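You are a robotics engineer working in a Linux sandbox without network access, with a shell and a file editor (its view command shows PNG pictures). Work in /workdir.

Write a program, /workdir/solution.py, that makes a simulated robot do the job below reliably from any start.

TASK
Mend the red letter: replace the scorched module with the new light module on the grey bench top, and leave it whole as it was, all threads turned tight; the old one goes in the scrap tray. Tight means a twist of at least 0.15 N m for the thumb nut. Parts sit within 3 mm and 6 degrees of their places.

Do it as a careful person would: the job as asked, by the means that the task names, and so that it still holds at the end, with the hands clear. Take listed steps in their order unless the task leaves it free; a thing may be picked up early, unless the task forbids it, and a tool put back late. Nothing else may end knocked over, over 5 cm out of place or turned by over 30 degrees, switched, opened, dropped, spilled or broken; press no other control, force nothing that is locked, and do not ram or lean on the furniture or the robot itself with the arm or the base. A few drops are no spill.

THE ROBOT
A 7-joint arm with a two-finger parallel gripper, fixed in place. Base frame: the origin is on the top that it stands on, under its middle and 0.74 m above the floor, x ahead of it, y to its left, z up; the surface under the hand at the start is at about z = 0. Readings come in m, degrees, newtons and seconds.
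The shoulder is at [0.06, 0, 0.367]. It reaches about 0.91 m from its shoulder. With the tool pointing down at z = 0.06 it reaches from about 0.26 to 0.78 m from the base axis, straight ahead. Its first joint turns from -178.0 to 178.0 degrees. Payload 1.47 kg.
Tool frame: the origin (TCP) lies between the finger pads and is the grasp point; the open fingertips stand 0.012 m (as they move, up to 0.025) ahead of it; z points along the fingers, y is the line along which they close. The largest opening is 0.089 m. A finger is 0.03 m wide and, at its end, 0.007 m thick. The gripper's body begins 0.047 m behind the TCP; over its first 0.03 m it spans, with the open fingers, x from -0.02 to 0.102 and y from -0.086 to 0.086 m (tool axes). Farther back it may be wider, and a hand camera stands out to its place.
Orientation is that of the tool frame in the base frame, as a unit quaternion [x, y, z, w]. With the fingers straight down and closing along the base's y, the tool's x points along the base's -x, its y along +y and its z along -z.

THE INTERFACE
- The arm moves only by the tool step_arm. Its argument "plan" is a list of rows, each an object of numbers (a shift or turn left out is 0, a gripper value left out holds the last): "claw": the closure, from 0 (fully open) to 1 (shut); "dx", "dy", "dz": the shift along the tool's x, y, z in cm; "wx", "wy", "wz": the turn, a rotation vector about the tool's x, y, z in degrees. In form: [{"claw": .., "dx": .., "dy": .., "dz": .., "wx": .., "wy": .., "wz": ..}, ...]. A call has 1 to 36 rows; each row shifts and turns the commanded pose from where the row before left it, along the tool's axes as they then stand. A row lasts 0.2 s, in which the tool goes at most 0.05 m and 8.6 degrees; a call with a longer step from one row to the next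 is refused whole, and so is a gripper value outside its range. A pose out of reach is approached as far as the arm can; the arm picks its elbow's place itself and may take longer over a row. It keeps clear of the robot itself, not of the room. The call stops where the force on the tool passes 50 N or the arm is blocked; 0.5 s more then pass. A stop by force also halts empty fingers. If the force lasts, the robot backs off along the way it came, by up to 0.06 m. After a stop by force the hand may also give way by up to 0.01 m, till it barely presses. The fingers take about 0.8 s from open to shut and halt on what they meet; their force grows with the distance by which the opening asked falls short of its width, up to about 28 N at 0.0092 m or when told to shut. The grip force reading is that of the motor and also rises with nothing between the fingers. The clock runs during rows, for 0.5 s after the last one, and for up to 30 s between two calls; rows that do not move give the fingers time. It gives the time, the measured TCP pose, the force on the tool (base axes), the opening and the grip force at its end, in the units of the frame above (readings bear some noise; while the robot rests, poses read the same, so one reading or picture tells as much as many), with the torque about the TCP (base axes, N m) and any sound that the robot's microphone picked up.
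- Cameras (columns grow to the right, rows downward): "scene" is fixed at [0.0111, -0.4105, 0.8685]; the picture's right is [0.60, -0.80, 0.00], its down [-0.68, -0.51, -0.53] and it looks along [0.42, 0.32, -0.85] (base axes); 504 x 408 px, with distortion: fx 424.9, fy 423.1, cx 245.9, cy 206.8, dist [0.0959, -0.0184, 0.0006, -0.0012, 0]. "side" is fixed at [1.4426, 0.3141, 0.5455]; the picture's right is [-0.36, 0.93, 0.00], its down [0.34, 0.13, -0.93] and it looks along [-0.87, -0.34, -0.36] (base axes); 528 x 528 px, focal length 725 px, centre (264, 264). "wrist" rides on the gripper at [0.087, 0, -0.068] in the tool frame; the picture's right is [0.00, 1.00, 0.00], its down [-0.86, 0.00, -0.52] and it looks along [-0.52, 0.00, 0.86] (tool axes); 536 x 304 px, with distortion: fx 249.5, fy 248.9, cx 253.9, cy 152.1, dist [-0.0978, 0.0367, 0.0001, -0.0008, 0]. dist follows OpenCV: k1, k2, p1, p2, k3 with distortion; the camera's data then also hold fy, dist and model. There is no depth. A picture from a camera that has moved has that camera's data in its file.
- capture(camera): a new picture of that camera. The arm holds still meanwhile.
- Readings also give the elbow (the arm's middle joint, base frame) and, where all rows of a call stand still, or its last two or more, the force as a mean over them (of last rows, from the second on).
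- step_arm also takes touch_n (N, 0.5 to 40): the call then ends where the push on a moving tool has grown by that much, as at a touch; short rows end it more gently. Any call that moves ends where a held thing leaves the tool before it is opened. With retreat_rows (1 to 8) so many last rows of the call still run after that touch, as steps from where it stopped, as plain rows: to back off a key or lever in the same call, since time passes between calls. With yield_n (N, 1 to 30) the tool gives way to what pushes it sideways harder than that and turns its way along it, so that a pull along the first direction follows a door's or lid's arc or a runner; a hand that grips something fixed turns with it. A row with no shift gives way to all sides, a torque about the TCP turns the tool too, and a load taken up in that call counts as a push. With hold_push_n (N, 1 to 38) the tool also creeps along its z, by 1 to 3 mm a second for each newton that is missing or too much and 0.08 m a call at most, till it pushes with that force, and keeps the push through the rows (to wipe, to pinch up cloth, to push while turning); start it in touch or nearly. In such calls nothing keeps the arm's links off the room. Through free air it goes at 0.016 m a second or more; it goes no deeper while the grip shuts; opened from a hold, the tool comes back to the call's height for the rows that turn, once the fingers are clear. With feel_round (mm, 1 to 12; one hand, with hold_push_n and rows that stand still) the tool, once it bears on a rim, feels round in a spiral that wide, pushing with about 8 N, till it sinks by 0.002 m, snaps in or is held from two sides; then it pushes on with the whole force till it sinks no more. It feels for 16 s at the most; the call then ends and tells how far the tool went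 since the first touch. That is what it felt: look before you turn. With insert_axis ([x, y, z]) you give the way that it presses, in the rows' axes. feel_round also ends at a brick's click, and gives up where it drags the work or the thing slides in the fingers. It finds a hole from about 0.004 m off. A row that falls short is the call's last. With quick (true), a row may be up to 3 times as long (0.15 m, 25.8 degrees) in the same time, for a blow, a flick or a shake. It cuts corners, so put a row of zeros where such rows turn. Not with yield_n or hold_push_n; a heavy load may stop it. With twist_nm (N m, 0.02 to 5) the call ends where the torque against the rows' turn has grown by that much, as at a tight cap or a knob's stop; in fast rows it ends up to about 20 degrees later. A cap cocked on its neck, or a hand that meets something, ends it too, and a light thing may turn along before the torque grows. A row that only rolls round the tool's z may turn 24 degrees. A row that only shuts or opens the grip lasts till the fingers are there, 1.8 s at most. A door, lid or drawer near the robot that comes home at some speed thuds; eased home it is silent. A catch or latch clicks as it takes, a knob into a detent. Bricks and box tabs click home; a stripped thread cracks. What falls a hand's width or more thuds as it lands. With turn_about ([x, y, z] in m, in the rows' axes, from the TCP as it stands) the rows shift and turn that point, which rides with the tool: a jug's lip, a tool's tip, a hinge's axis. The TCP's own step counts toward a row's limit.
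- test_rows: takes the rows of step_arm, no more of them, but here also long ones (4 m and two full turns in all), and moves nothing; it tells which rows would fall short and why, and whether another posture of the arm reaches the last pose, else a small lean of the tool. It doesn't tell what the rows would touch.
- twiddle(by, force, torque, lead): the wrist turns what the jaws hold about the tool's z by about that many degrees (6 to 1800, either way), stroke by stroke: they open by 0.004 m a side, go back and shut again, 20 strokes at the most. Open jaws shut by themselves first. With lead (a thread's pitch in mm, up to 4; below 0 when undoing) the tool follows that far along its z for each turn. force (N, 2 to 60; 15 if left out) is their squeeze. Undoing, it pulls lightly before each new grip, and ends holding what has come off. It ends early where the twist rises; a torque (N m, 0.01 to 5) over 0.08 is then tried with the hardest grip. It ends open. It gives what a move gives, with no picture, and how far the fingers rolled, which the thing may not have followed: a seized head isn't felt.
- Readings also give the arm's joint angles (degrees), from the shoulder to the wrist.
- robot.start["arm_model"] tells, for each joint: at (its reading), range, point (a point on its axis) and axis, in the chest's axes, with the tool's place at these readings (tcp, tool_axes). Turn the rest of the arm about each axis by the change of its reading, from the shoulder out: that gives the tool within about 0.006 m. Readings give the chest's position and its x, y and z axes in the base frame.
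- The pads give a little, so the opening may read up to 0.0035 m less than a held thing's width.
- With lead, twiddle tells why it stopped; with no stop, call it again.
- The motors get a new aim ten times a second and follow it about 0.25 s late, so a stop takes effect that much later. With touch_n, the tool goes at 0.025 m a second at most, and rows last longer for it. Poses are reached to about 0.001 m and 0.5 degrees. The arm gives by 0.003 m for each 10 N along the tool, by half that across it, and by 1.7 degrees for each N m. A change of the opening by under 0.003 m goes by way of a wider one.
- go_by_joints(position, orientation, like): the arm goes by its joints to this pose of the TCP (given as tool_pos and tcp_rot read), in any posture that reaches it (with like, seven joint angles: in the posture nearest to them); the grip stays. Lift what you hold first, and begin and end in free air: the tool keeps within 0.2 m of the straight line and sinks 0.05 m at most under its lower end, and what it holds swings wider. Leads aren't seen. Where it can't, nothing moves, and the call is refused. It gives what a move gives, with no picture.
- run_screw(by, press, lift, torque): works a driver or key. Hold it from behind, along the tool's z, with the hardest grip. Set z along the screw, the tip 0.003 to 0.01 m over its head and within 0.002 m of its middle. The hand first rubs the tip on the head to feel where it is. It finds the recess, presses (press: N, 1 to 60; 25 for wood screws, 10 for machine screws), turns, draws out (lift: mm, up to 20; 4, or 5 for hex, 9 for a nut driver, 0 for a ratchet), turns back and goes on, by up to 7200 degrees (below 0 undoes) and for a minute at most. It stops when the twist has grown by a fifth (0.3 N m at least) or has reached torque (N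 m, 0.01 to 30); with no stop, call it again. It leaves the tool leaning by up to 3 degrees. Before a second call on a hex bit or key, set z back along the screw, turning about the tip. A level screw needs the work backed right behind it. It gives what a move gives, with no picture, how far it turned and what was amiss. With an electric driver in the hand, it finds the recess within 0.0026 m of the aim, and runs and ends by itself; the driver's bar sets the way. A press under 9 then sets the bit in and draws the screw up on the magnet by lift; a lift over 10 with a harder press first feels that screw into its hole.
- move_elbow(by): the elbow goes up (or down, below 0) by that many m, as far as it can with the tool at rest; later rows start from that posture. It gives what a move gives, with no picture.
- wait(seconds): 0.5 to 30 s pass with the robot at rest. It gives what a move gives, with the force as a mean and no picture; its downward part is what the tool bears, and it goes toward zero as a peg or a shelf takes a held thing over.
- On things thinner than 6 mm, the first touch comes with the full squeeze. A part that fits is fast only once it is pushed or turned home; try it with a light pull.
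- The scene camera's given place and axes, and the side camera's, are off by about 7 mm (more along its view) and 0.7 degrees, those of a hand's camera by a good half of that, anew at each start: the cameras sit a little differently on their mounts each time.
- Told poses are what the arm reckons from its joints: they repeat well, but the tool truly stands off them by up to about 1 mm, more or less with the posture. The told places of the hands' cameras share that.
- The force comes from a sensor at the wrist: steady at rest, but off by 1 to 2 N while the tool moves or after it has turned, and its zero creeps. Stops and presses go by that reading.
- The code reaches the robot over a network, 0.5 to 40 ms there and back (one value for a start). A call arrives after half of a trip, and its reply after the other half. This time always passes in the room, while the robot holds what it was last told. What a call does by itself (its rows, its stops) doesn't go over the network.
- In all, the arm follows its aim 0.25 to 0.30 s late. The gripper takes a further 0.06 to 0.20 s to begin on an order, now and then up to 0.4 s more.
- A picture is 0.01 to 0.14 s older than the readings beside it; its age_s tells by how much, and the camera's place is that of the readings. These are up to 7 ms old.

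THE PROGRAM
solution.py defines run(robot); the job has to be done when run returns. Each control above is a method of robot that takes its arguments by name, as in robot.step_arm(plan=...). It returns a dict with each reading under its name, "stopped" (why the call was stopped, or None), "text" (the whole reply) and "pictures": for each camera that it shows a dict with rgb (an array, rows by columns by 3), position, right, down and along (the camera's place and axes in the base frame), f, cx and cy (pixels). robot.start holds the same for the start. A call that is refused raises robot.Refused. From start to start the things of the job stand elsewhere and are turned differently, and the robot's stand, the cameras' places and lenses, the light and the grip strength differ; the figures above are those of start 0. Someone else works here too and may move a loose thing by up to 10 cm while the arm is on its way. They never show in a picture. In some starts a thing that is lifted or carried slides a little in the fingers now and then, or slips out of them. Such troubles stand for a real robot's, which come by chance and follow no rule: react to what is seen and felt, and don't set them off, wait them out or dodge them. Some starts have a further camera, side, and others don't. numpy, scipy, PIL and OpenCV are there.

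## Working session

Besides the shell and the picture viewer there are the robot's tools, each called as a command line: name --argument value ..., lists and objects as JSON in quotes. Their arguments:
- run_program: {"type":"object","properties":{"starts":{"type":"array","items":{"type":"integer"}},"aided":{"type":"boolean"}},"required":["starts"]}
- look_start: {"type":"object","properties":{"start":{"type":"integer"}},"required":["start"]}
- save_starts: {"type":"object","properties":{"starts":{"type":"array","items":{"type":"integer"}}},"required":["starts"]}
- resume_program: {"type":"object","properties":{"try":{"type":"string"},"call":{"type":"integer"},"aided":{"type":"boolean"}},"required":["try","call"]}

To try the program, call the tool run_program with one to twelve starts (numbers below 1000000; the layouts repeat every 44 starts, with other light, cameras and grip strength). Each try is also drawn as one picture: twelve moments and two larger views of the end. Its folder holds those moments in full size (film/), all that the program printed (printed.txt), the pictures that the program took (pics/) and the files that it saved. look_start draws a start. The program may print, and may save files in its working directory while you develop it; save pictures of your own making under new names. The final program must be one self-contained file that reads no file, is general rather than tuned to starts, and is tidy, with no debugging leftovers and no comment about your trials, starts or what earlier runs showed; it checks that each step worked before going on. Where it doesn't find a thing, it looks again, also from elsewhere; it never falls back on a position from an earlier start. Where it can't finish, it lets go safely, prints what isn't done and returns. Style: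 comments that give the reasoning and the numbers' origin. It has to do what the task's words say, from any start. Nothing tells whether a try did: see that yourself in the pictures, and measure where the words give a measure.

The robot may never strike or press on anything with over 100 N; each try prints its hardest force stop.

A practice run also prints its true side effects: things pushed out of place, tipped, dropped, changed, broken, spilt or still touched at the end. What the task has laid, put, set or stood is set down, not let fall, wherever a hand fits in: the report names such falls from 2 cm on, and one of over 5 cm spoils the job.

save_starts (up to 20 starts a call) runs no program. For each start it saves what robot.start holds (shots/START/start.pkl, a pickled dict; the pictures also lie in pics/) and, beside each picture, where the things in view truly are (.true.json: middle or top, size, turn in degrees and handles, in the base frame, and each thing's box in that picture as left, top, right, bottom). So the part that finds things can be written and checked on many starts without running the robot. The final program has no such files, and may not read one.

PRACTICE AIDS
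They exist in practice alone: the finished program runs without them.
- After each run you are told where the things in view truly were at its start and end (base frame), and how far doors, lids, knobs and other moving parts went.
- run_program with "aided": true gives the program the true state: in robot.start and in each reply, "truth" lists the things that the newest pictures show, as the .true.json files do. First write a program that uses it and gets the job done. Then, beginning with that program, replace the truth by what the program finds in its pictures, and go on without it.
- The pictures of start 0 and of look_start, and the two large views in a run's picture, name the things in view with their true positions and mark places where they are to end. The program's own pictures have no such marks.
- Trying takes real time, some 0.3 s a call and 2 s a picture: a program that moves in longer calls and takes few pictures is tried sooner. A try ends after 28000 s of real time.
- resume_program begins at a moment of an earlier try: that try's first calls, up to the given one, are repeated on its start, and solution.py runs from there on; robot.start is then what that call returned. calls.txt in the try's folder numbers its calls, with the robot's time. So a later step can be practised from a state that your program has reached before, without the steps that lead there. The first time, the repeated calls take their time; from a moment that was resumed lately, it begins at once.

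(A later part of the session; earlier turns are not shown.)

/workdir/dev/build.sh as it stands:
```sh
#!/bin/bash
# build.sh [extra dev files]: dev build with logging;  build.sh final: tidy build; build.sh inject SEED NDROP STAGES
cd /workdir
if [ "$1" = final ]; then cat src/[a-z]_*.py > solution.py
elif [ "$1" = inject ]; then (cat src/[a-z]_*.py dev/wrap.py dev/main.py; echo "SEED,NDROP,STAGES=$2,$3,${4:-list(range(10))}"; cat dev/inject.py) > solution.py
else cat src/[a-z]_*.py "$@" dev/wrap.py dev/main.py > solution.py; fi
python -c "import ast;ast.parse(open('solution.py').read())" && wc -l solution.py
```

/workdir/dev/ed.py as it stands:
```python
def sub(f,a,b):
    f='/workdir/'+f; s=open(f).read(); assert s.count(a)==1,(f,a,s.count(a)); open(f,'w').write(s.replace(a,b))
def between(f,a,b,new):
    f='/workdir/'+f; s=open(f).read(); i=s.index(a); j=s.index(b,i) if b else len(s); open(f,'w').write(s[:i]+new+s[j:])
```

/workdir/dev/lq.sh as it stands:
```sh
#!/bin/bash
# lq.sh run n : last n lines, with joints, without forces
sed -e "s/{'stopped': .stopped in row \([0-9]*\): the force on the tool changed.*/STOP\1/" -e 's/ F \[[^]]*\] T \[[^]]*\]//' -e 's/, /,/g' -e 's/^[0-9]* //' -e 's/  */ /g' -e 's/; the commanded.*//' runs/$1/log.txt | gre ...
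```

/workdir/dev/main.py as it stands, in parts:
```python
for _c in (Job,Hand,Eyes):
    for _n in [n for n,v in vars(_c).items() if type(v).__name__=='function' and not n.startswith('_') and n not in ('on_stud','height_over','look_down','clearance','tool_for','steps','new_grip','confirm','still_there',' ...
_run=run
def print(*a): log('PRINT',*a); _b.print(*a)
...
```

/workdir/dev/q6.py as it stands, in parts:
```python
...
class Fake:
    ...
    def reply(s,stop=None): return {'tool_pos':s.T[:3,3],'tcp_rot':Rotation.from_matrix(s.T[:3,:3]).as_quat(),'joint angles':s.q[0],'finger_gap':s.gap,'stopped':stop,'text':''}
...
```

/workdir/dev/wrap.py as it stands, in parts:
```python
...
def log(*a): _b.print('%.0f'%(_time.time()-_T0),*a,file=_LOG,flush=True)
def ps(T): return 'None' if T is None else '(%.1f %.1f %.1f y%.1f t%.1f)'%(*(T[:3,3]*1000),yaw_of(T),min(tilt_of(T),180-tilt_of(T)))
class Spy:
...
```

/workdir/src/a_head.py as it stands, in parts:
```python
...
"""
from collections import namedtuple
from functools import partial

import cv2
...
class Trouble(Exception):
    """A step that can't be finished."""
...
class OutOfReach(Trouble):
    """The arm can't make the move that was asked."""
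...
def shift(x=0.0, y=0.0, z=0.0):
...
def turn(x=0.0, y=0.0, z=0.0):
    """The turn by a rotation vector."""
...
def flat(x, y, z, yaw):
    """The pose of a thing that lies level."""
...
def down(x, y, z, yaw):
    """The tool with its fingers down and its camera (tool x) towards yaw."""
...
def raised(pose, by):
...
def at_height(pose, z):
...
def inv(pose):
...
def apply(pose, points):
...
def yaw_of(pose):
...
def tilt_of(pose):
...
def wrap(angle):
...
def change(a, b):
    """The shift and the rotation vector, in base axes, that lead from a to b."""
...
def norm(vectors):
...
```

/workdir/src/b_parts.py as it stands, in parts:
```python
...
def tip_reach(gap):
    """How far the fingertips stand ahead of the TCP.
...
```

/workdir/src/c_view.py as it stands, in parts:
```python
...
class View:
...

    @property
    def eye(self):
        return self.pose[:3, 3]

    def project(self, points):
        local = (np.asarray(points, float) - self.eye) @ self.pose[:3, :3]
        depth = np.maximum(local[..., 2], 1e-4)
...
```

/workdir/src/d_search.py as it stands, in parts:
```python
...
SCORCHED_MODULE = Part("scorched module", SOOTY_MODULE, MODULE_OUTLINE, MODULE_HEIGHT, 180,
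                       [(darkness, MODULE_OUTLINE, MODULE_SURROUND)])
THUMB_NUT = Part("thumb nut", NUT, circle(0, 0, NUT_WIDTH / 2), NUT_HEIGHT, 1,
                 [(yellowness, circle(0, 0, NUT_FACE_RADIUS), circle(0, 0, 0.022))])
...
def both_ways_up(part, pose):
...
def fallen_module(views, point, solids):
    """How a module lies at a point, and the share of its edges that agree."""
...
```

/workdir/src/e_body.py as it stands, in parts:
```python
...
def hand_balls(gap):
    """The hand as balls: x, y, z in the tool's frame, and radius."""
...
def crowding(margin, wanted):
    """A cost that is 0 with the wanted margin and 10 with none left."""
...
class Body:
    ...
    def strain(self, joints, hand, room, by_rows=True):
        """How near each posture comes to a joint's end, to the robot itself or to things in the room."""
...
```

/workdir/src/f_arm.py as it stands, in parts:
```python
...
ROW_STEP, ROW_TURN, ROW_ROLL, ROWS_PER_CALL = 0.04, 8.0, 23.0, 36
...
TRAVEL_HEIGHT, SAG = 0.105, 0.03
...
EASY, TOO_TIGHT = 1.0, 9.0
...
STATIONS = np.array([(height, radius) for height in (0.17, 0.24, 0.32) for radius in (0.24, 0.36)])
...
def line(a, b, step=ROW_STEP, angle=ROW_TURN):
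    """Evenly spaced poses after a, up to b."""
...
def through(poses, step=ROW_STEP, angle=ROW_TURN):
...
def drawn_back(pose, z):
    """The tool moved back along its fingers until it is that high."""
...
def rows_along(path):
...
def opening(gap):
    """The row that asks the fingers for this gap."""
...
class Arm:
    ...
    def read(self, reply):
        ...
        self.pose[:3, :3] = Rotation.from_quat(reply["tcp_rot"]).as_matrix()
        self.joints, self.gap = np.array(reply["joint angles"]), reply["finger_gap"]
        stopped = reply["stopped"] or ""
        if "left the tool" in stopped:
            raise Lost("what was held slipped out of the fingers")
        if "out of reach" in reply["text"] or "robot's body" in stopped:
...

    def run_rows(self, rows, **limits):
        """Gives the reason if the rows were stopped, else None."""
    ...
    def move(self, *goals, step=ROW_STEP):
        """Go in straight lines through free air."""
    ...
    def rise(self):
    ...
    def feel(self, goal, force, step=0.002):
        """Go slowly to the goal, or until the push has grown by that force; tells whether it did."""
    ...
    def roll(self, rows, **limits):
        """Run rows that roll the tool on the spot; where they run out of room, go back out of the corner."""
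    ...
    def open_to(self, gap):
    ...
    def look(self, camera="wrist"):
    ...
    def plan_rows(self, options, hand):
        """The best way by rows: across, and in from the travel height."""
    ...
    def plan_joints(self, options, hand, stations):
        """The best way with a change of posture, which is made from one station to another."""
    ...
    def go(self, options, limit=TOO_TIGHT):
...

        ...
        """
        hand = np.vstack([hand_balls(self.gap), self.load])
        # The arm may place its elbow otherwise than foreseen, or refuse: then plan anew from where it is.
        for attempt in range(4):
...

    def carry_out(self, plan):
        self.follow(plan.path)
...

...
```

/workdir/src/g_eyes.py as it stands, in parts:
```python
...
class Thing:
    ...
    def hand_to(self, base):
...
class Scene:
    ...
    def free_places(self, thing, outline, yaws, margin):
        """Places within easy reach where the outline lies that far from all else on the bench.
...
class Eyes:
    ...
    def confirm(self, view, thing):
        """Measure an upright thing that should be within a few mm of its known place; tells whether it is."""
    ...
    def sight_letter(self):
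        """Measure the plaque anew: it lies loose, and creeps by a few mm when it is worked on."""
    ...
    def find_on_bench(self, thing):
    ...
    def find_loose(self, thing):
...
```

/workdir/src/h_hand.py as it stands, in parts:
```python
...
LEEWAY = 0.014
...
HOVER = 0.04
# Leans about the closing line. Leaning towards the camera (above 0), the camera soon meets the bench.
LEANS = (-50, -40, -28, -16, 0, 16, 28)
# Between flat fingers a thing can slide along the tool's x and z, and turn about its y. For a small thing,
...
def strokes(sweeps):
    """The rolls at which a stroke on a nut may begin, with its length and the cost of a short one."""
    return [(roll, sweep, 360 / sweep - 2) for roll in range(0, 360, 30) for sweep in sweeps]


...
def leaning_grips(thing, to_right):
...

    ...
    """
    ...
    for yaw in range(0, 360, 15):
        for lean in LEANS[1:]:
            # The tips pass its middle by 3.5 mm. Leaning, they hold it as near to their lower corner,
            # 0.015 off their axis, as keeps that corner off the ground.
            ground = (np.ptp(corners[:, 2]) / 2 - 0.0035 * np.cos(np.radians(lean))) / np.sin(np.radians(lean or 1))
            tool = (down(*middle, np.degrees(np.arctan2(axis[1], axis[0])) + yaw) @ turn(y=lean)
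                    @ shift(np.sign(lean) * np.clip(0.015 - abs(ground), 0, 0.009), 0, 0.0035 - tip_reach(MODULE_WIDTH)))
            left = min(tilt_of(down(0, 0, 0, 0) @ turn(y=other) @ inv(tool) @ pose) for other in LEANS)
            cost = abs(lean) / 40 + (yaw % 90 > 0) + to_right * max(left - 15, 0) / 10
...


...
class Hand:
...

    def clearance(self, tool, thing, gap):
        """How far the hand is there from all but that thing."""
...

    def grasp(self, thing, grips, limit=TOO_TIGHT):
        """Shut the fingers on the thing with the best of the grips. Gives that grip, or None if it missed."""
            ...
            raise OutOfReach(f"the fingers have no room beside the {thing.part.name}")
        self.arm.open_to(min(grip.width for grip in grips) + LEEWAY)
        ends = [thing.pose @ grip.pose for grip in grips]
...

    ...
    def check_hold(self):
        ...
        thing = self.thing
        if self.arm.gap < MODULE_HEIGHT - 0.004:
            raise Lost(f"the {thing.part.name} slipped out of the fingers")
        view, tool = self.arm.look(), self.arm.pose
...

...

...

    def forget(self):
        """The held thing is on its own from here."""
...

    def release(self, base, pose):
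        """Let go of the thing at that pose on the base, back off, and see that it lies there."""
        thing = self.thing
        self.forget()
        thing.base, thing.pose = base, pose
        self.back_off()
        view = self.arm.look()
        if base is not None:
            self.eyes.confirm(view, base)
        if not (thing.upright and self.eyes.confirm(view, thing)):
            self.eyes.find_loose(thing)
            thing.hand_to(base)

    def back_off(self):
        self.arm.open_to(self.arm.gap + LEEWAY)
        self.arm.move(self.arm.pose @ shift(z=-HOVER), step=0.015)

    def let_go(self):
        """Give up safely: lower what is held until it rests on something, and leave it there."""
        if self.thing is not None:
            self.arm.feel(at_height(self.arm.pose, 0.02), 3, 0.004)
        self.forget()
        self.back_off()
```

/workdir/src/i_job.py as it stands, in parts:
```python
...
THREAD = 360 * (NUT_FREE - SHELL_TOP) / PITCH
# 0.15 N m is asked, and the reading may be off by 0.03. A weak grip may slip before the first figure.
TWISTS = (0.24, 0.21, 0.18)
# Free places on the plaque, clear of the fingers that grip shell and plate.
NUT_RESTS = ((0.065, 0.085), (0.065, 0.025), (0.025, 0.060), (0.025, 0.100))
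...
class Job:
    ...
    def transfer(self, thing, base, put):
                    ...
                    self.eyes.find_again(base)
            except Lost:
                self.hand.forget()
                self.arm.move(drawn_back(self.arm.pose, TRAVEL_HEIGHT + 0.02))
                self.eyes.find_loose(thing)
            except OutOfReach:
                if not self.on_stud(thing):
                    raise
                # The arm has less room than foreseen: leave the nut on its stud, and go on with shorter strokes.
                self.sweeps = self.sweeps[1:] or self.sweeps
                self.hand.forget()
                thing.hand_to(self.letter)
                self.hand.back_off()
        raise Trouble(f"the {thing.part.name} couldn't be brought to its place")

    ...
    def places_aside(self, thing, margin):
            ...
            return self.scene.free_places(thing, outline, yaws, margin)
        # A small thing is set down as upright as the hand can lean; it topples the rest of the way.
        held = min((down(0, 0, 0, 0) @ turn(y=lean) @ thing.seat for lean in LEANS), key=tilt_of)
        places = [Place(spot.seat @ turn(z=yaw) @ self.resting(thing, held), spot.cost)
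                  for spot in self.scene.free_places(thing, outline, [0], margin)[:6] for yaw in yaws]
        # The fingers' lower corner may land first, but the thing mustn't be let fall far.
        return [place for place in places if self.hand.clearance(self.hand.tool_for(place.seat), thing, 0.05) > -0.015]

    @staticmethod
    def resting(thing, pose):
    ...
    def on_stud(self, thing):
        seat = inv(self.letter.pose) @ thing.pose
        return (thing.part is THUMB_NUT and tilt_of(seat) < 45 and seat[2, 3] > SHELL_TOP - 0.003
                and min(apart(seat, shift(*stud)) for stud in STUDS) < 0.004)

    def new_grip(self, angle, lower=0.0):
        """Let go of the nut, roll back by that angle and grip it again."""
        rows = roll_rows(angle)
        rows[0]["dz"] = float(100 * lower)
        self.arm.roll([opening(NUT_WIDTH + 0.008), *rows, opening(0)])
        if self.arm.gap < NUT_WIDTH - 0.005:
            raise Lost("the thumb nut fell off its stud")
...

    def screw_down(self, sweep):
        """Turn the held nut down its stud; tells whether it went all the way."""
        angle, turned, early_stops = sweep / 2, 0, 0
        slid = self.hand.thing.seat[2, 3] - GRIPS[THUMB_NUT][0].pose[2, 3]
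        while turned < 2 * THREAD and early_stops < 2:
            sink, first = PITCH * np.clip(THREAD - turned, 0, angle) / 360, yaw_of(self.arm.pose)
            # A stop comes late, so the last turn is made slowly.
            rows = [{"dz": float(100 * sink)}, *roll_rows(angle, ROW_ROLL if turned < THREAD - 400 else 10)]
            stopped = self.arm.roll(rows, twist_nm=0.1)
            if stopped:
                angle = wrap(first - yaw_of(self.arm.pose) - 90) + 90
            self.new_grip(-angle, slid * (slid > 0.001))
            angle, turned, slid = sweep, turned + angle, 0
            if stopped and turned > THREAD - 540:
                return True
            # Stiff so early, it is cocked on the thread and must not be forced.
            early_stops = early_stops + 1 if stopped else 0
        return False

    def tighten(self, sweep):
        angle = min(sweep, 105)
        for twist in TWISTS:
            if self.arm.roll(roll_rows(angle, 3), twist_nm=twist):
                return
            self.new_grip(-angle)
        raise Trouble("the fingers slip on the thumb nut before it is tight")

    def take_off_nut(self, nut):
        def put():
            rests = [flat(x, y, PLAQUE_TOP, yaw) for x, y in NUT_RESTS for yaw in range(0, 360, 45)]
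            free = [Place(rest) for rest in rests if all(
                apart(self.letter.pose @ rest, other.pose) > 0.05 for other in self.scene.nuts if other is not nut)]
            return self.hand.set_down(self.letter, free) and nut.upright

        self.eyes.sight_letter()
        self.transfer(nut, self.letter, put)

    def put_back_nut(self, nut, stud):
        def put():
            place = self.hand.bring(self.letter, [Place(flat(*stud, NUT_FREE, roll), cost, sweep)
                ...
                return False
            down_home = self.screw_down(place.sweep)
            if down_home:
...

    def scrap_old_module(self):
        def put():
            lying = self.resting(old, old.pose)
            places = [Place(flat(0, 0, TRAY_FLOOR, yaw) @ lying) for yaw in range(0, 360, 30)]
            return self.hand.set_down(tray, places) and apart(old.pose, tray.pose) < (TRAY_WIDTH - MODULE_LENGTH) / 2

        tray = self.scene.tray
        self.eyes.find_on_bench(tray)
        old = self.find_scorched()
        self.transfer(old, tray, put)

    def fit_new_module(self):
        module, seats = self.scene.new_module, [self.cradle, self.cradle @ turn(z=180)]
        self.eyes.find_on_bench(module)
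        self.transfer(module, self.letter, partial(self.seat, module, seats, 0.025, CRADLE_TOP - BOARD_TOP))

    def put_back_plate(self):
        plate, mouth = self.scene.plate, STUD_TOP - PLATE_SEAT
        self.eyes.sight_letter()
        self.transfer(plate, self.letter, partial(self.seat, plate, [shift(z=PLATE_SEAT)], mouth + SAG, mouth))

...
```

```bash
cd /workdir && sed -n 75,215p src/d_search.py; grep -n "UNTILTED" src/*.py; dev/lq.sh 022_start113 45 | cut -c1-170
```

```text
        best, found = scores.max(0), []
        while len(found) < count and best.max() > 0.25:
            at = np.unravel_index(best.argmax(), best.shape)
            found.append((best[at], flat(*points[at][:2], centre[2], yaws[scores[:, at[0], at[1]].argmax()])))
            best[norm(points - points[at]) < self.radius] = 0
        return found

    def search_near(self, view, centre):
        return self.search(view, centre, 0.04 + 2 * self.radius) if self.marks else []


def level_grid(centre, half, cell, z):
    steps = cell * np.arange(-int(half / cell), int(half / cell) + 1)
    x, y = np.meshgrid(centre[0] + steps, centre[1] + steps)
    return np.stack([x, y, np.full_like(x, z)], -1)


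MODULE_SURROUND, TRAY_OUTLINE = oblong(0.05, 0.032), oblong(TRAY_LENGTH, TRAY_WIDTH)
LETTER = Part("letter", PLAQUE, rectangle(PLAQUE_X, PLAQUE_Y), PLAQUE_TOP, 360, [])
RED_SHELL = Part("red shell", SHELL, ell(SHELL_WIDTH), SHELL_HEIGHT, 360, [(redness, ell(SHELL_WIDTH), ell(0.12))])
REFLECTOR = Part("reflector plate", PLATE, ell(PLATE_WIDTH), PLATE_HEIGHT, 360,
                 [(paleness, ell(PLATE_WIDTH), ell(0.06))])
LIGHT_MODULE = Part("light module", MODULE, MODULE_OUTLINE, MODULE_HEIGHT, 180,
                    [(paleness, MODULE_OUTLINE, MODULE_SURROUND),
                     (yellowness, circle(0, 0, LENS_RADIUS), MODULE_SURROUND)])
SCORCHED_MODULE = Part("scorched module", SOOTY_MODULE, MODULE_OUTLINE, MODULE_HEIGHT, 180,
                       [(darkness, MODULE_OUTLINE, MODULE_SURROUND)])
THUMB_NUT = Part("thumb nut", NUT, circle(0, 0, NUT_WIDTH / 2), NUT_HEIGHT, 1,
                 [(yellowness, circle(0, 0, NUT_FACE_RADIUS), circle(0, 0, 0.022))])
SCRAP_TRAY = Part("scrap tray", TRAY, TRAY_OUTLINE, TRAY_HEIGHT, 180, [(yellowness, TRAY_OUTLINE, oblong(0.17, 0.14))])


# ---------------------------------------------------------------- small things that have fallen

def distance_from(solids, points):
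    """How far points are from the bench and from the solids."""
    return np.min([points[..., 2], *(shape.distance(pose, points) for shape, pose in solids)], axis=0)


def blobs(views, measure, centre, half, solids):
    """Places that have the colour from every side and aren't part of a known solid; the largest first."""
    points = np.stack([level_grid(centre, half, 0.0025, z) for z in np.arange(-0.02, 0.1, 0.004)])
    coloured = []
    for view in views:
        pixels = np.float32(view.project(points)).reshape(len(points), -1, 2)
        coloured.append(cv2.remap(np.float32(measure(view.smooth)), pixels, None, cv2.INTER_LINEAR) > 0.5)
    coloured = np.reshape(coloured, (len(views), *points.shape[:-1]))
    inside = coloured.sum(0) >= 2
    # A view has no say on a point that it can't see, unless the point is buried from all of them.
    framed, clear = (np.array([view.shows(points[inside], others) for view in views]) for others in ((), solids))
    inside[inside] = (coloured[:, inside] | ~np.where(clear.any(0), clear, framed)).all(0)
    labels, count = ndimage.label(inside)
    sizes = np.bincount(labels.ravel())
    middles = [points[labels == k].mean(0) for k in sorted(range(1, count + 1), key=lambda k: -sizes[k])[:20]
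               if sizes[k] > 12]
    # Over the shell the plaque has only its studs, on which a nut may sit.
    return [middle for middle in middles if all(shape.distance(pose, middle) > 0.0035 for shape, pose in solids
                                                if shape is not PLAQUE or middle[2] < SHELL_TOP)]


def lying(part, point, tip, yaw):
    """A guess for a part found at that point, which is on its upper side since that catches the light."""
    return flat(*point[:2], point[2] - 0.003, yaw) @ turn(x=tip) @ shift(*-part.middle)


def both_ways_up(part, pose):
    return pose, pose @ shift(*part.middle) @ turn(x=180) @ shift(*-part.middle)


def fallen_module(views, point, solids):
    """How a module lies at a point, and the share of its edges that agree."""
    def lens_shown(pose):
        lens = apply(pose, [(0, 0, MODULE_HEIGHT + LENS_RADIUS / 2)])
        return sum(yellowness(view.colours(view.project(lens)))[0] - 0.3 for view in views
                   if view.shows(lens, [*solids, (MODULE_BOX, pose)])[0])

    pose, share = best(fit(views, MODULE_BOX, lying(LIGHT_MODULE, point, tip, yaw), FREE, 10, solids)
                       for tip in (0, 45, 90, 135) for yaw in range(0, 180, 30))
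    return max(both_ways_up(LIGHT_MODULE, pose), key=lens_shown), share


def draw_nut(pose, eyes, rays, grown=0.0):
    """Which rays meet a nut at that pose, and which of these it mirrors upwards."""
    # The knurls and the blur make it look 0.8 mm smaller all round.
    radius, half = NUT_WIDTH / 2 - 0.0008 + grown, NUT_HEIGHT / 2 - 0.0008 + grown
    start, way = apply(inv(pose), eyes) - THUMB_NUT.middle, rays @ pose[:3, :3] + 1e-12
    a, b, c = np.sum(way[:, :2] ** 2, 1), np.sum(start[:, :2] * way[:, :2], 1), np.sum(start[:, :2] ** 2, 1)
    # Each ray is within the side for one stretch, and between the ends for another.
    across, along = np.sqrt(np.maximum(b * b - a * (c - radius ** 2), 0)) / a, half / np.abs(way[:, 2])
    side, end = -b / a - across, -start[:, 2] / way[:, 2] - along
    met = np.maximum(side, end) < np.minimum(side + 2 * across, end + 2 * along)
    normals = np.where((side > end)[:, None], (start + side[:, None] * way) * (1, 1, 0) / radius, (0, 0, 1))
    mirrored = way - 2 * normals * np.sum(normals * way, 1)[:, None]
    return met, met & (mirrored @ pose[2, :3] > 0)


def fallen_nut(views, point, solids):
    """How a nut lies at a point, on an end or on its side, and how well the colours there agree with that.

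    Its edges are lost among its reflections, but all of it is brassy, and yellow where it mirrors the room.
    """
    def likeness(pose):
        met, lit = draw_nut(pose, eyes, rays)
        return np.sum(brass[met] - 0.5) + np.sum(yellow[lit] - 0.5) + 0.3 * np.sum(yellow[met & ~lit])

    def refined(tip, yaw):
        def posed(x):
            return lying(THUMB_NUT, point + 0.004 * x[:3], tip, yaw + 25 * x[3])

        options = {"initial_simplex": np.vstack([np.eye(4), np.full(4, -0.5)]), "maxfev": 100}
        pose = posed(optimize.minimize(lambda x: -likeness(posed(x)), np.zeros(4), (), "Nelder-Mead", options=options).x)
        # Its middle is 4.5 mm higher on its side than on an end, which settles doubtful cases.
        afloat = abs(distance_from(solids, apply(pose, THUMB_NUT.corners)).min())
        return pose, likeness(pose) * (1 - 20 * min(afloat, 0.005))

    def bore_shown(pose):
        # Over the open end the brightness varies by more than 20 %, over the closed one by less than 5 %.
        end = apply(pose, lifted(np.vstack([circle(0, 0, radius, 8) for radius in (0.001, 0.003, 0.005)]), 0))
        facing = [view for view in views if view.shows(end, solids).all()
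                  and (end[0] - view.eye) @ pose[:3, 2] > 0.25 * norm(end[0] - view.eye)]
        return sum(np.log(view.colours(view.project(end)).sum(-1) + 30).std() - 0.12 for view in facing)

    eyes, rays, colours = (np.vstack(parts) for parts in zip(*(view.rays_round(point, 0.024, solids) for view in views)))
    brass, yellow = brassiness(colours), yellowness(colours)
    pose, _ = best([refined(0, 0), *(refined(90, yaw) for yaw in (0, 45, 90, 135))])
    met, lit = draw_nut(pose, eyes, rays)
    beside = draw_nut(pose, eyes, rays, 0.006)[0] & ~draw_nut(pose, eyes, rays, 0.002)[0]
    if min(lit.sum(), beside.sum()) < 100:
        return pose, 0
    share = min(brass[met].mean(), yellow[lit].mean()) - yellow[beside].mean()
    return max(both_ways_up(THUMB_NUT, pose), key=bore_shown), share


# The colours that give a fallen part away, and how its pose is then found.
SIGNS = {LIGHT_MODULE: ((yellowness, paleness), fallen_module),
         SCORCHED_MODULE: ((brownness, darkness), fallen_module),
         THUMB_NUT: ((yellowness,), fallen_nut)}


src/c_view.py:106:UNTILTED = (0.01, 0.01, 0.01, 1e-4, 1e-4, 10)
>> poses_of_large red shell(483.2 -96.1 19.9 y-148.0 t0.2)
>> look_round
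 plan_rows n12 cost 0.06 worst 0.00 opt 0 0.2s
#671 step n=8 t1251 (483.7 -95.5 300.6 y122.0 t0.3) g56.0/28 q [-7,-5,-6,127,-1,58,-134] 
 plan_rows n12 cost 0.13 worst 0.00 opt 0 0.0s
#673 step n=15 t1255 (483.3 -97.1 299.8 y32.3 t0.1) g56.0/28 q [-10,-5,-3,127,0,58,-45] 
 plan_rows n12 cost 0.13 worst 0.00 opt 0 0.1s
#675 step n=15 t1259 (483.0 -96.1 299.7 y-57.6 t0.0) g56.0/28 q [-13,-5,0,127,0,58,45] 
 plan_rows n12 cost 0.13 worst 0.00 opt 0 0.1s
#677 step n=15 t1262 (483.5 -95.8 299.4 y-147.8 t0.1) g56.0/28 q [-16,-5,4,127,0,58,135] 
>> poses_of_large red shell(483.2 -96.1 19.9 y-148.0 t0.2)
>> look_round
 plan_rows n12 cost 0.29 worst 0.17 opt 0 0.1s
#679 step n=8 t1268 (662.2 -96.2 300.0 y-144.4 t0.1) g56.0/28 q [-12,29,4,82,-2,69,137] 
 plan_rows n12 cost 1.50 worst 1.13 opt 0 0.1s
 plan_joints cost 6.17 worst 4.92 opt 0 h 0.17 [-12. 28. 3. 80. -2. 72. 46.] 0.6s
#681 step n=15 t1272 (664.7 -96.3 300.4 y-53.7 t0.1) g56.0/28 q [-22,30,17,81,-9,70,50] 
 plan_rows n12 cost 0.34 worst 0.17 opt 0 0.1s
#683 step n=15 t1276 (662.4 -96.0 300.1 y35.7 t0.2) g56.0/28 q [-33,32,32,82,-17,70,-35] 
 plan_rows n12 cost 1.57 worst 1.13 opt 0 0.1s
 plan_joints cost 6.21 worst 4.92 opt 0 h 0.17 [ -30. 31. 29. 80. -15. 73. -126.] 0.6s
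#685 step n=15 t1280 (663.7 -96.2 299.9 y126.0 t0.3) g56.0/28 q [-42,38,48,81,-28,74,-119] 
>> poses_of_large red shell(483.2 -96.1 19.9 y-148.0 t0.2)
>> look_round
 plan_rows n12 cost 0.06 worst 0.00 opt 0 0.1s
#687 step n=8 t1285 (573.1 59.6 299.8 y141.7 t0.5) g56.0/28 q [-50,20,64,108,-20,63,-121] 
 plan_rows n12 cost 0.13 worst 0.00 opt 0 0.0s
#689 step n=15 t1289 (573.0 59.3 300.0 y51.8 t0.3) g56.0/27 q [-36,14,47,109,-12,62,-37] 
 plan_rows n12 cost 0.13 worst 0.00 opt 0 0.0s
#691 step n=15 t1292 (572.7 59.3 300.7 y-38.5 t0.4) g56.0/27 q [-27,12,36,109,-9,62,51] 
 plan_rows n12 cost 0.13 worst 0.00 opt 0 0.1s
#693 step n=15 t1296 (573.6 59.8 299.6 y-128.2 t0.2) g56.0/27 q [-17,11,25,109,-5,61,139] 
>> poses_of_large red shell(483.2 -96.1 19.9 y-148.0 t0.2)
>> look_round
 plan_rows n12 cost 0.06 worst 0.00 opt 0 0.1s
#695 step n=8 t1301 (393.1 60.3 298.7 y-125.0 t0.3) g56.0/27 q [-18,-27,26,145,13,60,124] 
 plan_rows n12 cost 0.13 worst 0.00 opt 0 0.0s
#697 step n=15 t1305 (393.3 60.6 300.2 y-35.0 t0.2) g56.0/27 q [-1,-24,11,145,5,60,41] 
 plan_rows n12 cost 0.13 worst 0.00 opt 0 0.0s
#699 step n=15 t1308 (393.5 59.8 300.2 y55.0 t0.3) g56.0/27 q [14,-24,-4,145,-2,59,-44] 
 plan_rows n12 cost 0.13 worst 0.00 opt 0 0.1s
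#701 step n=15 t1310 (393.8 58.9 302.1 y83.2 t0.2) g0.0/15 q [19,-24,-8,145,-4,59,-70] {'stopped': 'stopped in row 6: the held thing left the tool
>> let_go
#702 step n=1 t1311 (394.0 59.1 301.9 y83.2 t0.2) g14.0/0 q [19,-24,-8,145,-4,59,-70] 
#703 step n=5 t1313 (393.6 59.0 340.8 y83.2 t0.2) g14.0/0 q [19,-27,-8,140,-4,66,-70] 
```

```bash
cd /workdir && cat > /tmp/x.py <<'E'
def _exp(robot):
    arm=Arm(robot,lambda p: 1+0*p[...,0])
    log(ps(arm.pose),arm.joints,arm.body.limits)
    import time
    for yaw in (-45,-30,0,30,45,60,75):
        path=through([arm.pose,down(0.1995,-0.04,0.118,yaw),down(0.1995,-0.04,0.078,yaw)],0.02)
        t=time.time(); r=robot.r.test_rows(plan=rows_along([arm.pose,*path]))
        _b.print(yaw,len(path),round(time.time()-t,2),{k:v for k,v in r.items() if k not in('truth',)} if yaw in(30,60) else r['text'][:200])
def run(robot): _exp(Spy(robot))
E
cat src/[a-z]_*.py dev/wrap.py /tmp/x.py > solution.py
```

```text
(no output)
```

resume_program --try "022_start72" --call 90 --aided true

```text
start 72: the program ran to its end; ended at 195 s after 7 calls; force stops 0; side effects: none; picture: runs/024_start72/film.png
truly, at the start (base frame, m): light module middle [0.014, -0.212, 0.008], turned -85.0 degrees; letter shell middle [0.256, -0.115, 0.03], turned 180.0 degrees; thumb nut middle [0.304, -0.197, 0.057], turned 180.0 degrees; thumb nut middle [0.202, -0.041, 0.057], turned 180.0 degrees; scrap tray top [0.629, -0.023, 0.004], turned 171.0 degrees; leaflet middle [0.226, -0.361, 0.133], turned 178.0 degrees; letter plaque middle [0.257, -0.115, 0.03], turned 180.0 degrees
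truly, at the end (base frame, m): light module middle [0.014, -0.212, 0.008], turned -85.0 degrees; letter shell middle [0.255, -0.114, 0.03], turned 180.0 degrees; thumb nut middle [0.23, -0.214, 0.017], turned 102.0 degrees; thumb nut middle [0.202, -0.04, 0.057], turned 180.0 degrees; scrap tray top [0.629, -0.023, 0.004], turned 171.0 degrees; letter plaque middle [0.257, -0.114, 0.03], turned 180.0 degrees; leaflet middle [0.226, -0.361, 0.133], turned 178.0 degrees; scrap tray middle [0.629, -0.023, 0.013], turned 171.0 degrees
-45 4 0.13 every row is in reach
-30 3 0.13 every row is in reach
0 6 0.13 every row is in reach
30 10 0.15 {'stopped': None, 'text': 'every row is in reach', 'every row is in reach': '', 'pictures': {}}
45 12 0.16 every row is in reach
60 14 0.46 {'stopped': None, 'text': "would fall short: row 13, 14 (row 13: the arm would meet the robot's body; short by 0.016 m and 0.0 degrees; no clear posture reaches the last pose from here; it does with the tool turned by [8.0, 13.0, 0.0] degrees about the base axes)", 'would fall short': "row 13, 14 (row 13: the arm would meet the robot's body; short by 0.016 m and 0.0 degrees; no clear posture reaches the last pose from here; it does with the tool turned by [8.0, 13.0, 0.0] degrees about the base axes)", 'pictures': {}}
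75 16 0.45 would fall short: row 15, 16 (row 15: the arm would meet the robot's body; short by 0.019 m and 0.0 degrees; no clear posture reaches the last pose from here; it does with the tool turned by [4.0, 14.
```

```bash
cd /workdir && cat > /tmp/e1.py <<'E'
exec(open('/workdir/dev/ed.py').read())
sub('src/a_head.py',"from collections import namedtuple\n","from collections import namedtuple\nfrom contextlib import suppress\n")
sub('src/c_view.py',"UNTILTED = (0.01, 0.01, 0.01, 1e-4, 1e-4, 10)\n","")
# arm
sub('src/f_arm.py','''        self.joints, self.gap = np.array(reply["joint angles"]), reply["finger_gap"]
''','''        self.joints, self.gap = np.array(reply["joint angles"]), reply["finger_gap"]
        # The torque against a clockwise turn, as seen from above.
        self.twist = reply["wrist_torque"][2]
''')
between('src/f_arm.py','''        hand = np.vstack([hand_balls(self.gap), self.load])
        # The arm may place''','''    def carry_out''','''        hand, options = np.vstack([hand_balls(self.gap), self.load]), list(options)
        # The arm may place its elbow otherwise than foreseen, or refuse: then plan anew from where it is.
        for attempt in range(5):
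            self.rise()
            plans = [] if attempt else [self.plan_rows(options, hand)]
            if attempt or plans[0].strain > EASY or plans[0].cost > min(cost for _, cost in options) + 2 * EASY:
                plans.append(self.plan_joints(options, hand, STATIONS + 0.025 * attempt))
            # A cramped posture has to be left, by a way that is no worse than it.
            bound = max(limit, self.body.strain(self.joints[None], hand, self.room)[0] + EASY)
            plans = [plan for plan in plans if plan.strain < bound]
            if plans:
                with suppress(OutOfReach, self.robot.Refused):
                    index = self.carry_out(min(plans, key=lambda plan: plan.cost))
                    poses, cost = options[index]
                    if self.reaches(poses[1:]):
                        return index
                    options[index] = poses, cost + TOO_TIGHT
        raise OutOfReach("the arm has no room for the move")

    def reaches(self, poses):
        """Whether the arm itself finds that rows would take it through these poses."""
        return not poses or "fall short" not in self.robot.test_rows(plan=rows_along([self.pose, *poses]))["text"]

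''')
# hand
sub('src/h_hand.py','''# Leans about the closing line. Leaning towards the camera (above 0), the camera soon meets the bench.
LEANS = (-50, -40, -28, -16, 0, 16, 28)''','''# Leans about the closing line. Leaning further towards the camera (below 0), the camera meets the bench.
LEANS = (-28, -16, 0, 16, 28, 40, 50)''')
sub('src/h_hand.py','''    return [(roll, sweep, 360 / sweep - 2) for roll in range(0, 360, 30) for sweep in sweeps]''',
'''    return [(roll, sweep, 360 / sweep - 2) for sweep in sweeps for roll in range(0, 360, min(30, sweep // 4))]''')
sub('src/h_hand.py','''        for lean in LEANS[1:]:
            # The tips pass its middle by 3.5 mm. Leaning, they hold it as near to their lower corner,
            # 0.015 off their axis, as keeps that corner off the ground.
            ground = (np.ptp(corners[:, 2]) / 2 - 0.0035 * np.cos(np.radians(lean))) / np.sin(np.radians(lean or 1))
            tool = (down(*middle, np.degrees(np.arctan2(axis[1], axis[0])) + yaw) @ turn(y=lean)
                    @ shift(np.sign(lean) * np.clip(0.015 - abs(ground), 0, 0.009), 0, 0.0035 - tip_reach(MODULE_WIDTH)))
''','''        for lean in LEANS[:-1]:
            # The tips pass its middle by 3.5 mm. Leaning, they hold it as near to their lower corner,
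            # 0.015 off their axis, as keeps that corner off the ground.
            ground = (np.ptp(corners[:, 2]) / 2 - 0.0035 * np.cos(np.radians(lean))) / np.sin(np.radians(lean or 1))
            aside = np.sign(lean) * np.clip(0.015 - abs(ground), 0, 0.009)
            tool = (down(*middle, np.degrees(np.arctan2(axis[1], axis[0])) + yaw) @ turn(y=lean)
                    @ shift(aside, 0, 0.0035 - tip_reach(MODULE_WIDTH)))
''')
between('src/h_hand.py','''    def grasp(self''','''        self.arm.open_to(min(''','''    def with_room(self, thing, grips):
        """Those grips whose fingers meet nothing else while they shut; tight ones cost more."""
        for grip in grips:
            # The tips may just graze what the thing lies on, but nothing beside it.
            tool = raised(thing.pose @ grip.pose, 0.002)
            clear = min(self.clearance(tool, thing, grip.width + part * LEEWAY) for part in (0, 0.5, 1))
            if clear > 0.0008:
                yield grip._replace(cost=grip.cost + crowding(clear, 0.002))

    def grasp(self, thing, grips, limit=TOO_TIGHT):
        """Shut the fingers on the thing with the best of the grips. Gives that grip, or None if it missed."""
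        grips = list(self.with_room(thing, grips))
        if not grips:
            raise OutOfReach(f"the fingers have no room beside the {thing.part.name}")
''')
sub('src/h_hand.py','''        if self.arm.gap < MODULE_HEIGHT - 0.004:
            raise Lost''','''        if self.empty:
            raise Lost''')
sub('src/h_hand.py','''    def clearance(self, tool''','''    @property
    def empty(self):
        """Nothing is narrower than a module is high, and the pads yield by up to 3.5 mm."""
        return self.thing is None or self.arm.gap < MODULE_HEIGHT - 0.004

    def clearance(self, tool''')
between('src/h_hand.py','''    def release(self''',None,'''    def release(self, base, pose):
        """Let go of the thing at that pose on the base, back off, and see that it lies there."""
        thing = self.thing
        self.open_up()
        thing.base, thing.pose = base, pose
        self.arm.move(self.arm.pose @ shift(z=-HOVER), step=0.015)
        view = self.arm.look()
        if base is not None:
            self.eyes.confirm(view, base)
        if not (thing.upright and self.eyes.confirm(view, thing)):
            self.eyes.find_loose(thing)
            thing.hand_to(base)

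    def let_go(self):
        """Lower whatever is still held until it rests on something, leave it there, and draw back."""
        if not self.empty:
            with suppress(Lost, OutOfReach):
                self.arm.feel(at_height(self.arm.pose, 0.02), 3, 0.004)
        self.open_up()
        self.arm.move(drawn_back(self.arm.pose, TRAVEL_HEIGHT + 0.02), step=0.015)


''')
between('src/h_hand.py','''    def forget(self''','''    def release''','''    def open_up(self):
        """The held thing is on its own from here."""
        if self.thing is not None:
            self.thing.hand_to(None)
        self.thing, self.arm.load = None, np.zeros((0, 4))
        self.arm.open_to(self.arm.gap + LEEWAY)

''')
# job
between('src/i_job.py','''# 0.15 N m is asked''','''# Free places''','''# A nut that takes the first twist no longer runs free. 0.15 N m is asked, and the reading may be off by 0.03.
STIFF, TIGHT = 0.1, 0.18
''')
between('src/i_job.py','''            except Lost:
                self.hand.forget()''','''        raise Trouble(f"the {thing.part.name} couldn't''','''            except Lost:
                self.hand.let_go()
                self.eyes.find_loose(thing)
            except OutOfReach:
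                if not self.on_stud(thing):
                    raise
                # The arm has less room than foreseen: leave the nut on its stud, and go on with shorter strokes.
                self.sweeps = self.sweeps[1:] or self.sweeps
                self.hand.let_go()
                thing.hand_to(self.letter)
''')
between('src/i_job.py','''        # A small thing is set down as upright''','''    @staticmethod''','''        # A small thing is set down as upright as the hand can lean; it topples the rest of the way.
        held = min((down(0, 0, 0, 0) @ turn(y=lean) @ thing.seat for lean in LEANS), key=tilt_of)
        return [Place(spot.seat @ turn(z=yaw) @ self.resting(thing, held), spot.cost)
                for spot in self.scene.free_places(thing, outline, [0], margin)[:6] for yaw in yaws]

''')
sub('src/i_job.py','''        return (thing.part is THUMB_NUT and tilt_of(seat) < 45 and seat[2, 3] > SHELL_TOP - 0.003
                and''','''        return (thing.part is THUMB_NUT and tilt_of(seat) < 45 and SHELL_TOP - 0.003 < seat[2, 3] < STUD_TOP + 0.002
                and''')
between('src/i_job.py','''        rows = roll_rows(angle)
        rows[0]["dz"]''','''        if self.arm.gap < NUT''','''        lowering = [{"dz": float(100 * lower)}] if lower > 0.001 else []
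        self.arm.roll([opening(NUT_WIDTH + 0.008), *lowering, *roll_rows(angle), opening(0)])
''')
sub('src/i_job.py','''"""Let go of the nut, roll back by that angle and grip it again."""''','''"""Let go of the nut, roll back by that angle and grip it again, that much lower."""''')
between('src/i_job.py','''    def screw_down(self''','''    def take_off_nut''','''    def screw_down(self, sweep):
        """Turn the held nut down its stud; tells whether it went all the way and is tight."""
        angle, turned = sweep / 2, 0
        slid = self.hand.thing.seat[2, 3] - GRIPS[THUMB_NUT][0].pose[2, 3]
        while turned < 2 * THREAD:
            sink, first = PITCH * np.clip(THREAD - turned, 0, angle) / 360, yaw_of(self.arm.pose)
            # A stop comes late, so the last turn is made slowly.
            rows = [{"dz": float(100 * sink)}, *roll_rows(angle, ROW_ROLL if turned < THREAD - 400 else 10)]
            stiff = self.arm.roll(rows, twist_nm=STIFF)
            if stiff:
                angle = wrap(first - yaw_of(self.arm.pose) - 90) + 90
            self.new_grip(-angle, slid)
            angle, turned, slid = sweep, turned + angle, 0
            if stiff:
                # Stiff well before its thread ends, it is cocked and must not be forced.
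                home = turned > THREAD - 540
                if self.resists(TIGHT if home else STIFF):
                    if home:
                        # The wrist springs back after a stop. These degrees add 0.1 N m, or slip in the fingers.
                        self.arm.roll(roll_rows(12, 2))
                    return home
                self.new_grip(-TEST_STROKE)
                turned += TEST_STROKE
        return False

    def resists(self, twist):
        """Whether the nut takes that twist. After a long roll the reading may be off by 0.1, so a short one tells."""
        # The fingers may have shut with a twist the other way.
        limit = float(twist + np.clip(-self.arm.twist, 0, 0.05))
        return self.arm.roll(roll_rows(TEST_STROKE, 3), twist_nm=limit) or self.arm.twist > TIGHT + 0.03

''')
sub('src/i_job.py','''STIFF, TIGHT = 0.1, 0.18
''','''STIFF, TIGHT = 0.1, 0.18
# Once the nut bears on the shell its twist grows by 0.01 N m a degree, so this stroke is ample to test it.
TEST_STROKE = 45
''')
between('src/i_job.py','''            down_home = self.screw_down''','''
        self.eyes.sight_letter()
        self.transfer(nut, self.letter, put)

    # ------------------------------------------------------------ shell''','''            tight = self.screw_down(place.sweep)
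            seat = shift(*stud, SHELL_TOP if tight else NUT_FREE)
            self.hand.release(self.letter, self.letter.pose @ seat)
            return tight and norm(change(nut.seat, seat)[0]) < SEAT_SHIFT
''')
between('src/i_job.py','''    def scrap_old_module''','''    def fit_new_module''','''    def scrap_old_module(self):
        def in_tray():
            x, y, z = apply(inv(tray.pose) @ old.pose, old.part.middle)
            return abs(x) < TRAY_LENGTH / 2 - TRAY_FLOOR and abs(y) < TRAY_WIDTH / 2 - TRAY_FLOOR and z < TRAY_HEIGHT

        def put():
            places = [Place(flat(0, 0, TRAY_FLOOR, yaw) @ self.resting(old, old.pose)) for yaw in range(0, 360, 30)]
            return self.hand.set_down(tray, places) and in_tray()

        tray = self.scene.tray
        self.eyes.find_on_bench(tray)
        old = self.find_scorched()
        try:
            self.transfer(old, tray, put)
        except OutOfReach:
            # Where it has slipped into a corner of the tray, the fingers have no room, and no need.
            if not (self.hand.empty and in_tray()):
                raise

''')
between('src/i_job.py','''

def run(robot)''',None,'''
    def give_up(self):
        """Leave nothing in the hand: what it holds goes on the bench, or else on what is under it."""
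        with suppress(Trouble, self.arm.robot.Refused):
            if not self.hand.empty and not self.on_stud(self.hand.thing):
                self.put_aside(self.hand.thing)
        self.hand.let_go()


def run(robot):
    job = Job(robot)
    steps = job.steps()
    for done, (_, step) in enumerate(steps):
        try:
            step()
        except (Trouble, robot.Refused) as trouble:
            print(f"Stopped, because {trouble}. Not done: {'; '.join(name for name, _ in steps[done:])}.")
            try:
                job.give_up()
            except (Trouble, robot.Refused) as further:
                print(f"The hand couldn't be drawn back, because {further}.")
            return
    print("The letter is mended.")
''')
# scorched: nearer way up
sub('src/d_search.py','''def draw_nut(''','''def fallen_scrap(views, point, solids):
    """The scorched module's lens doesn't show, and either way up will do for it."""
    pose, share = fallen_module(views, point, solids)
    return min(both_ways_up(SCORCHED_MODULE, pose), key=tilt_of), share


def draw_nut(''')
sub('src/d_search.py',"((brownness, darkness), fallen_module)","((brownness, darkness), fallen_scrap)")
E
python /tmp/e1.py && sed -i "s/'back_off','forget'/'open_up','with_room'/" dev/main.py && grep -n "forget\|back_off\|TWISTS" src/*.py dev/q6.py; cat dev/q6.py
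```

```text
# offline dry run of the whole job over layouts, with a kinematic fake robot and true places
exec(open('/workdir/dev/vis.py').read())
sys.path.insert(0,'dev'); from rect import truth
V='-v' in sys.argv
fit=lambda *a,**k:(None,0)
class Fake:
    class Refused(Exception): pass
    def __init__(s,start):
        s.start=start; s.b=Body(start); s.q=np.array([start['joint angles']]); s.T=s.b.tools(s.b.frames(s.q))[0]; s.gap=FULL_GAP; s.w=0; s.sw=0; s.rows=0; s.width=0.02
    def reply(s,stop=None): return {'tool_pos':s.T[:3,3],'tcp_rot':Rotation.from_matrix(s.T[:3,:3]).as_quat(),'joint angles':s.q[0],'finger_gap':s.gap,'stopped':stop,'text':''}
    def step_arm(s,plan,touch_n=None,twist_nm=None,hold_push_n=None):
        path=[]
        if touch_n and touch_n<4 and abs(plan[0]['dz'])<0.25 and plan[0]['dz']>0: plan=plan[:4]
        for r in plan:
            if 'claw' in r: s.gap=max(s.width*(r['claw']==1),(1-r['claw'])*FULL_GAP)
            T0=s.T; s.T=s.T@shift(*[r.get(k,0)/100 for k in('dx','dy','dz')])@turn(*[r.get(k,0) for k in('wx','wy','wz')]); path+=line(T0,s.T,0.05,4 if 'dx' not in r else 9)
        w=0
        for T in path:
            s.q,e=s.b.follow(s.q,T[None]); w=max(w,100*(e[0]>0.002)+s.b.strain(s.q,np.vstack([hand_balls(s.gap),s.j.arm.load]),s.room)[0])
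        s.w=max(s.w,w); s.rows+=len(plan)+2; V and len(plan)>3 and ('-r' in sys.argv or 'dx' in plan[0]) and print('   ',ps(s.T),np.round(s.q[0]),'%.1f'%w)
        return s.reply('twist' if twist_nm and abs(plan[-1]['wz'])<=10 else None)
    def go_by_joints(s,position,orientation,like):
        s.q=np.array([like]); s.T=s.b.tools(s.b.frames(s.q))[0]; s.sw+=1; V and print('    J',np.round(like)); return s.reply()
if V:
    _pr,_pj=Arm.plan_rows,Arm.plan_joints
    def pr(s,*a):
        r=_pr(s,*a); print('      rows n%d cost %.1f strain %.1f'%(len(a[0]),r.cost,r.strain)); return r
    def pj(s,*a):
        r=_pj(s,*a); print('      joints h%.2f cost %.1f strain %.1f'%(a[2][0,0],r.cost,r.strain),np.round(r.posture)); pickle.dump((s.pose,s.joints,a),open('/tmp/pj.pkl','wb')); return r
    Arm.plan_rows,Arm.plan_joints=pr,pj
import inspect,textwrap
exec(textwrap.dedent(inspect.getsource(Body.strain)).replace('def strain','def parts').replace('np.max([crowding(spare','(lambda x,_:(np.array(x)[:,0],(itself-radii).argmin(1),(room(middles)-radii).argmin(1)))([crowding(spare'))
_go=Arm.go
def go(s,options,*a):
    try: return _go(s,options,*a)
    except OutOfReach:
        if V and len(options)<5:
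            hand=np.vstack([hand_balls(s.gap),s.load])
            def show(n,path):
                q=s.joints[None]; r=[]
                for T in path: q,e=s.body.follow(q,T[None]); r.append((parts(s.body,q,hand,s.room),T,q))
                p,T,q=max(r,key=lambda x:x[0][0].max()); print('        ',n,ps(T),np.round(q[0]),'spare/weak/self/room/elbow',*p)
            for poses,_ in options:
                end=drawn_back(poses[0],TRAVEL_HEIGHT)
                for c in crossings(s.pose,end,s.joints[6]): show('cross',c+line(end,poses[0],0.02)+through(poses,0.02,15))
            show('leave',s.way_out(s.pose,0.32,0.24))
        raise
Arm.go=go
def dry(i):
    r=Fake(pickle.load(open(f'shots/{i}/start.pkl','rb'))); T=truth(i); j=r.j=Job(r); j.arm.read(r.reply()); e=j.eyes; sc=j.scene; out=[]
    P=lambda n:flat(*T[n]['centre'][:2],0,T[n]['yaw']); L=P('letter shell'); M=P('light module'); TR=P('scrap tray') if 'scrap tray' in T else L@flat(-0.25,-0.1+0.04*(i%5),0,20)
    leaf=apply(inv(L),T['leaflet']['centre']) if 'leaflet' in T else (0,0.25,0)
    class B(Bench):
        def __init__(s):
            s.letter=L; s.points=level_grid(L[:3,3],s.HALF,s.CELL,0); p=apply(inv(L),s.points); x,y=p[...,0],p[...,1]
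            tall=((y>leaf[1]-0.1)&(abs(x-leaf[0])<0.23))|(y>0.38)|(x>0.6)|(y<-0.39)
            s.elbow_room=s.depth(~tall&(STAND.distance(shift(z=-STAND_LOW),s.points)>0)&(TRAY.distance(TR,s.points)>0.01)&(MODULE.distance(M,s.points)>0.01)&(PLAQUE.distance(L,s.points)>0.005))
            tall&=STAND.distance(shift(z=-STAND_LOW),s.points)>0.06
            s.inside_tall=s.depth(tall)-s.depth(~tall)
    bench=B(); W=Walls(L); r.room=lambda p:np.minimum(bench.distance(p),W.distance(p))
    j.arm.look=lambda *a:None; e.confirm=lambda *a:True; j.hand.check_hold=lambda:None; j.hand.height_over=lambda p:0
    def mapb(): sc.bench=bench
    e.map_bench=mapb
    def survey():
        j.arm.move(at_least(j.arm.pose,SURVEY_HEIGHT)); r.w=0; e.look_down(L[:3,3],SURVEY_HEIGHT); sc.letter.pose,sc.walls=L,W; e.take_overview(); mapb()
        for z,ss in ((0.19, ((120, 0.07), (40, -0.08), (-40, 0.08), (-120, -0.07))),(0.12, ((-100, 0), (0, 0), (100, 0)))):
            for s in ss: e.look_down(L[:3,3],z,*s)
    e.survey=survey; e.sight_letter=lambda:e.look_down(L[:3,3],0.17)
    def fob(t): t.seat=TR if t is sc.tray else M; e.look_down(t.seat[:3,3],0.15)
    e.find_on_bench=fob
    def fs():
        e.sight_letter(); o=sc.modules[int(sys.argv[1])]; o.part,j.cradle=SCORCHED_MODULE,o.seat; return o
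    j.find_scorched=fs; j.check_letter=e.sight_letter
    ot=j.arm.open_to
    def open_to(g):
        if g==0: r.width=r.gap-LEEWAY
        ot(g)
    j.arm.open_to=open_to
    g0=j.hand.grasp; note=[]
    def grasp(t,*a):
        g=g0(t,*a); 
        if abs(g.sweep) not in (0,180) or g.cost: note.append('c%.1f'%g.cost)
        return g
    j.hand.grasp=grasp
    for k,(n,f) in enumerate(j.steps()):
        V and print(n); t=time.time()
        try: f()
        except Trouble as x: out.append('FAIL %s: %s'%(n,x)); break
        out.append('%.0f%s%s'%(r.w,'J'*r.sw,''.join(note))); r.w=r.sw=0; note.clear()
    return out,r.rows*0.2
for i in [int(a) for a in sys.argv[2:] if a[0]!='-']:
    t=time.time(); o,s=dry(i); print('%2d'%i,' '.join('%-5s'%x for x in o),'sim %.0f cpu %.0fs'%(s,time.time()-t),flush=True)
```

```bash
cd /workdir && python - <<'E'
exec(open('/workdir/dev/ed.py').read())
sub('dev/q6.py',"'stopped':stop,'text':''}","'stopped':stop,'text':'','wrist_torque':[0,0,0]}\n    def test_rows(s,plan): return {'text':''}")
E
(OMP_NUM_THREADS=1 python dev/q6.py 1 28 2 & OMP_NUM_THREADS=1 python dev/q6.py 2 22 31; wait) 2>&1 | tail -20
```

```text
    grip = self.hand.grasp(nut, [upright_grip(0, 0, NUT_TIPS, roll, NUT_WIDTH, cost, -sweep)
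                                 for roll, sweep, cost in strokes(self.sweeps)])
  File "/workdir/dev/q6.py", line 82, in grasp
    g=g0(t,*a);
  File "/workdir/src/h_hand.py", line 127, in grasp
    self.eyes.find_again(thing)
    ~~~~~~~~~~~~~~~~~~~~^^^^^^^
  File "/workdir/src/g_eyes.py", line 302, in find_again
    self.find_loose(thing)
    ~~~~~~~~~~~~~~~^^^^^^^
  File "/workdir/src/g_eyes.py", line 288, in find_loose
    for pose, share in (self.poses_of_small if thing.part.small else self.poses_of_large)(thing, point):
                       ~~~~~~~~~~~~~~~~~~~~~~~~~~~~~~~~~~~~~~~~~~~~~~~~~~~~~~~~~~~~~~~~~~^^^^^^^^^^^^^^
  File "/workdir/src/g_eyes.py", line 272, in poses_of_small
    places = [place for place in blobs(views, measure, point, 0.16, solids)
                                 ~~~~~^^^^^^^^^^^^^^^^^^^^^^^^^^^^^^^^^^^^^
  File "/workdir/src/d_search.py", line 119, in blobs
    pixels = np.float32(view.project(points)).reshape(len(points), -1, 2)
                        ^^^^^^^^^^^^
AttributeError: 'NoneType' object has no attribute 'project'
```

```bash
cd /workdir && python - <<'E'
exec(open('/workdir/dev/ed.py').read())
sub('dev/q6.py',"    j.arm.open_to=open_to\n","    def so(a,b):\n        r.width=b; j.arm.run_rows([opening(0)]); return True\n    j.hand.shut_on=so\n")
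E
(OMP_NUM_THREADS=1 python dev/q6.py 1 28 2 & OMP_NUM_THREADS=1 python dev/q6.py 2 22 31; wait) 2>&1 | tail -20; dev/build.sh inject 7 2 "[0,1,4,5,5,8,9]"
```

```text
22 0     0     2JJJJc4.0 0JJJJ 0JJ   0JJJJ 0     0     0     0     0     0     sim 606 cpu 25s
28 0JJ   1JJJJ 4JJJJc4.0 1JJJJJJJJ 0     0     1c1.0 0     0     0     4     0     sim 626 cpu 38s
31 0JJ   1     2JJJJc4.0 0JJJJ 0JJ   0JJJJ 4JJJJJJJJc1.4 0JJJJ 0     0     0JJJJ 0     sim 629 cpu 36s
 2 0JJ   0     2JJJJc4.0 0JJJJ 0     0JJJJ 1     0     0     0     0JJJJ 0     sim 598 cpu 24s
2192 solution.py
```

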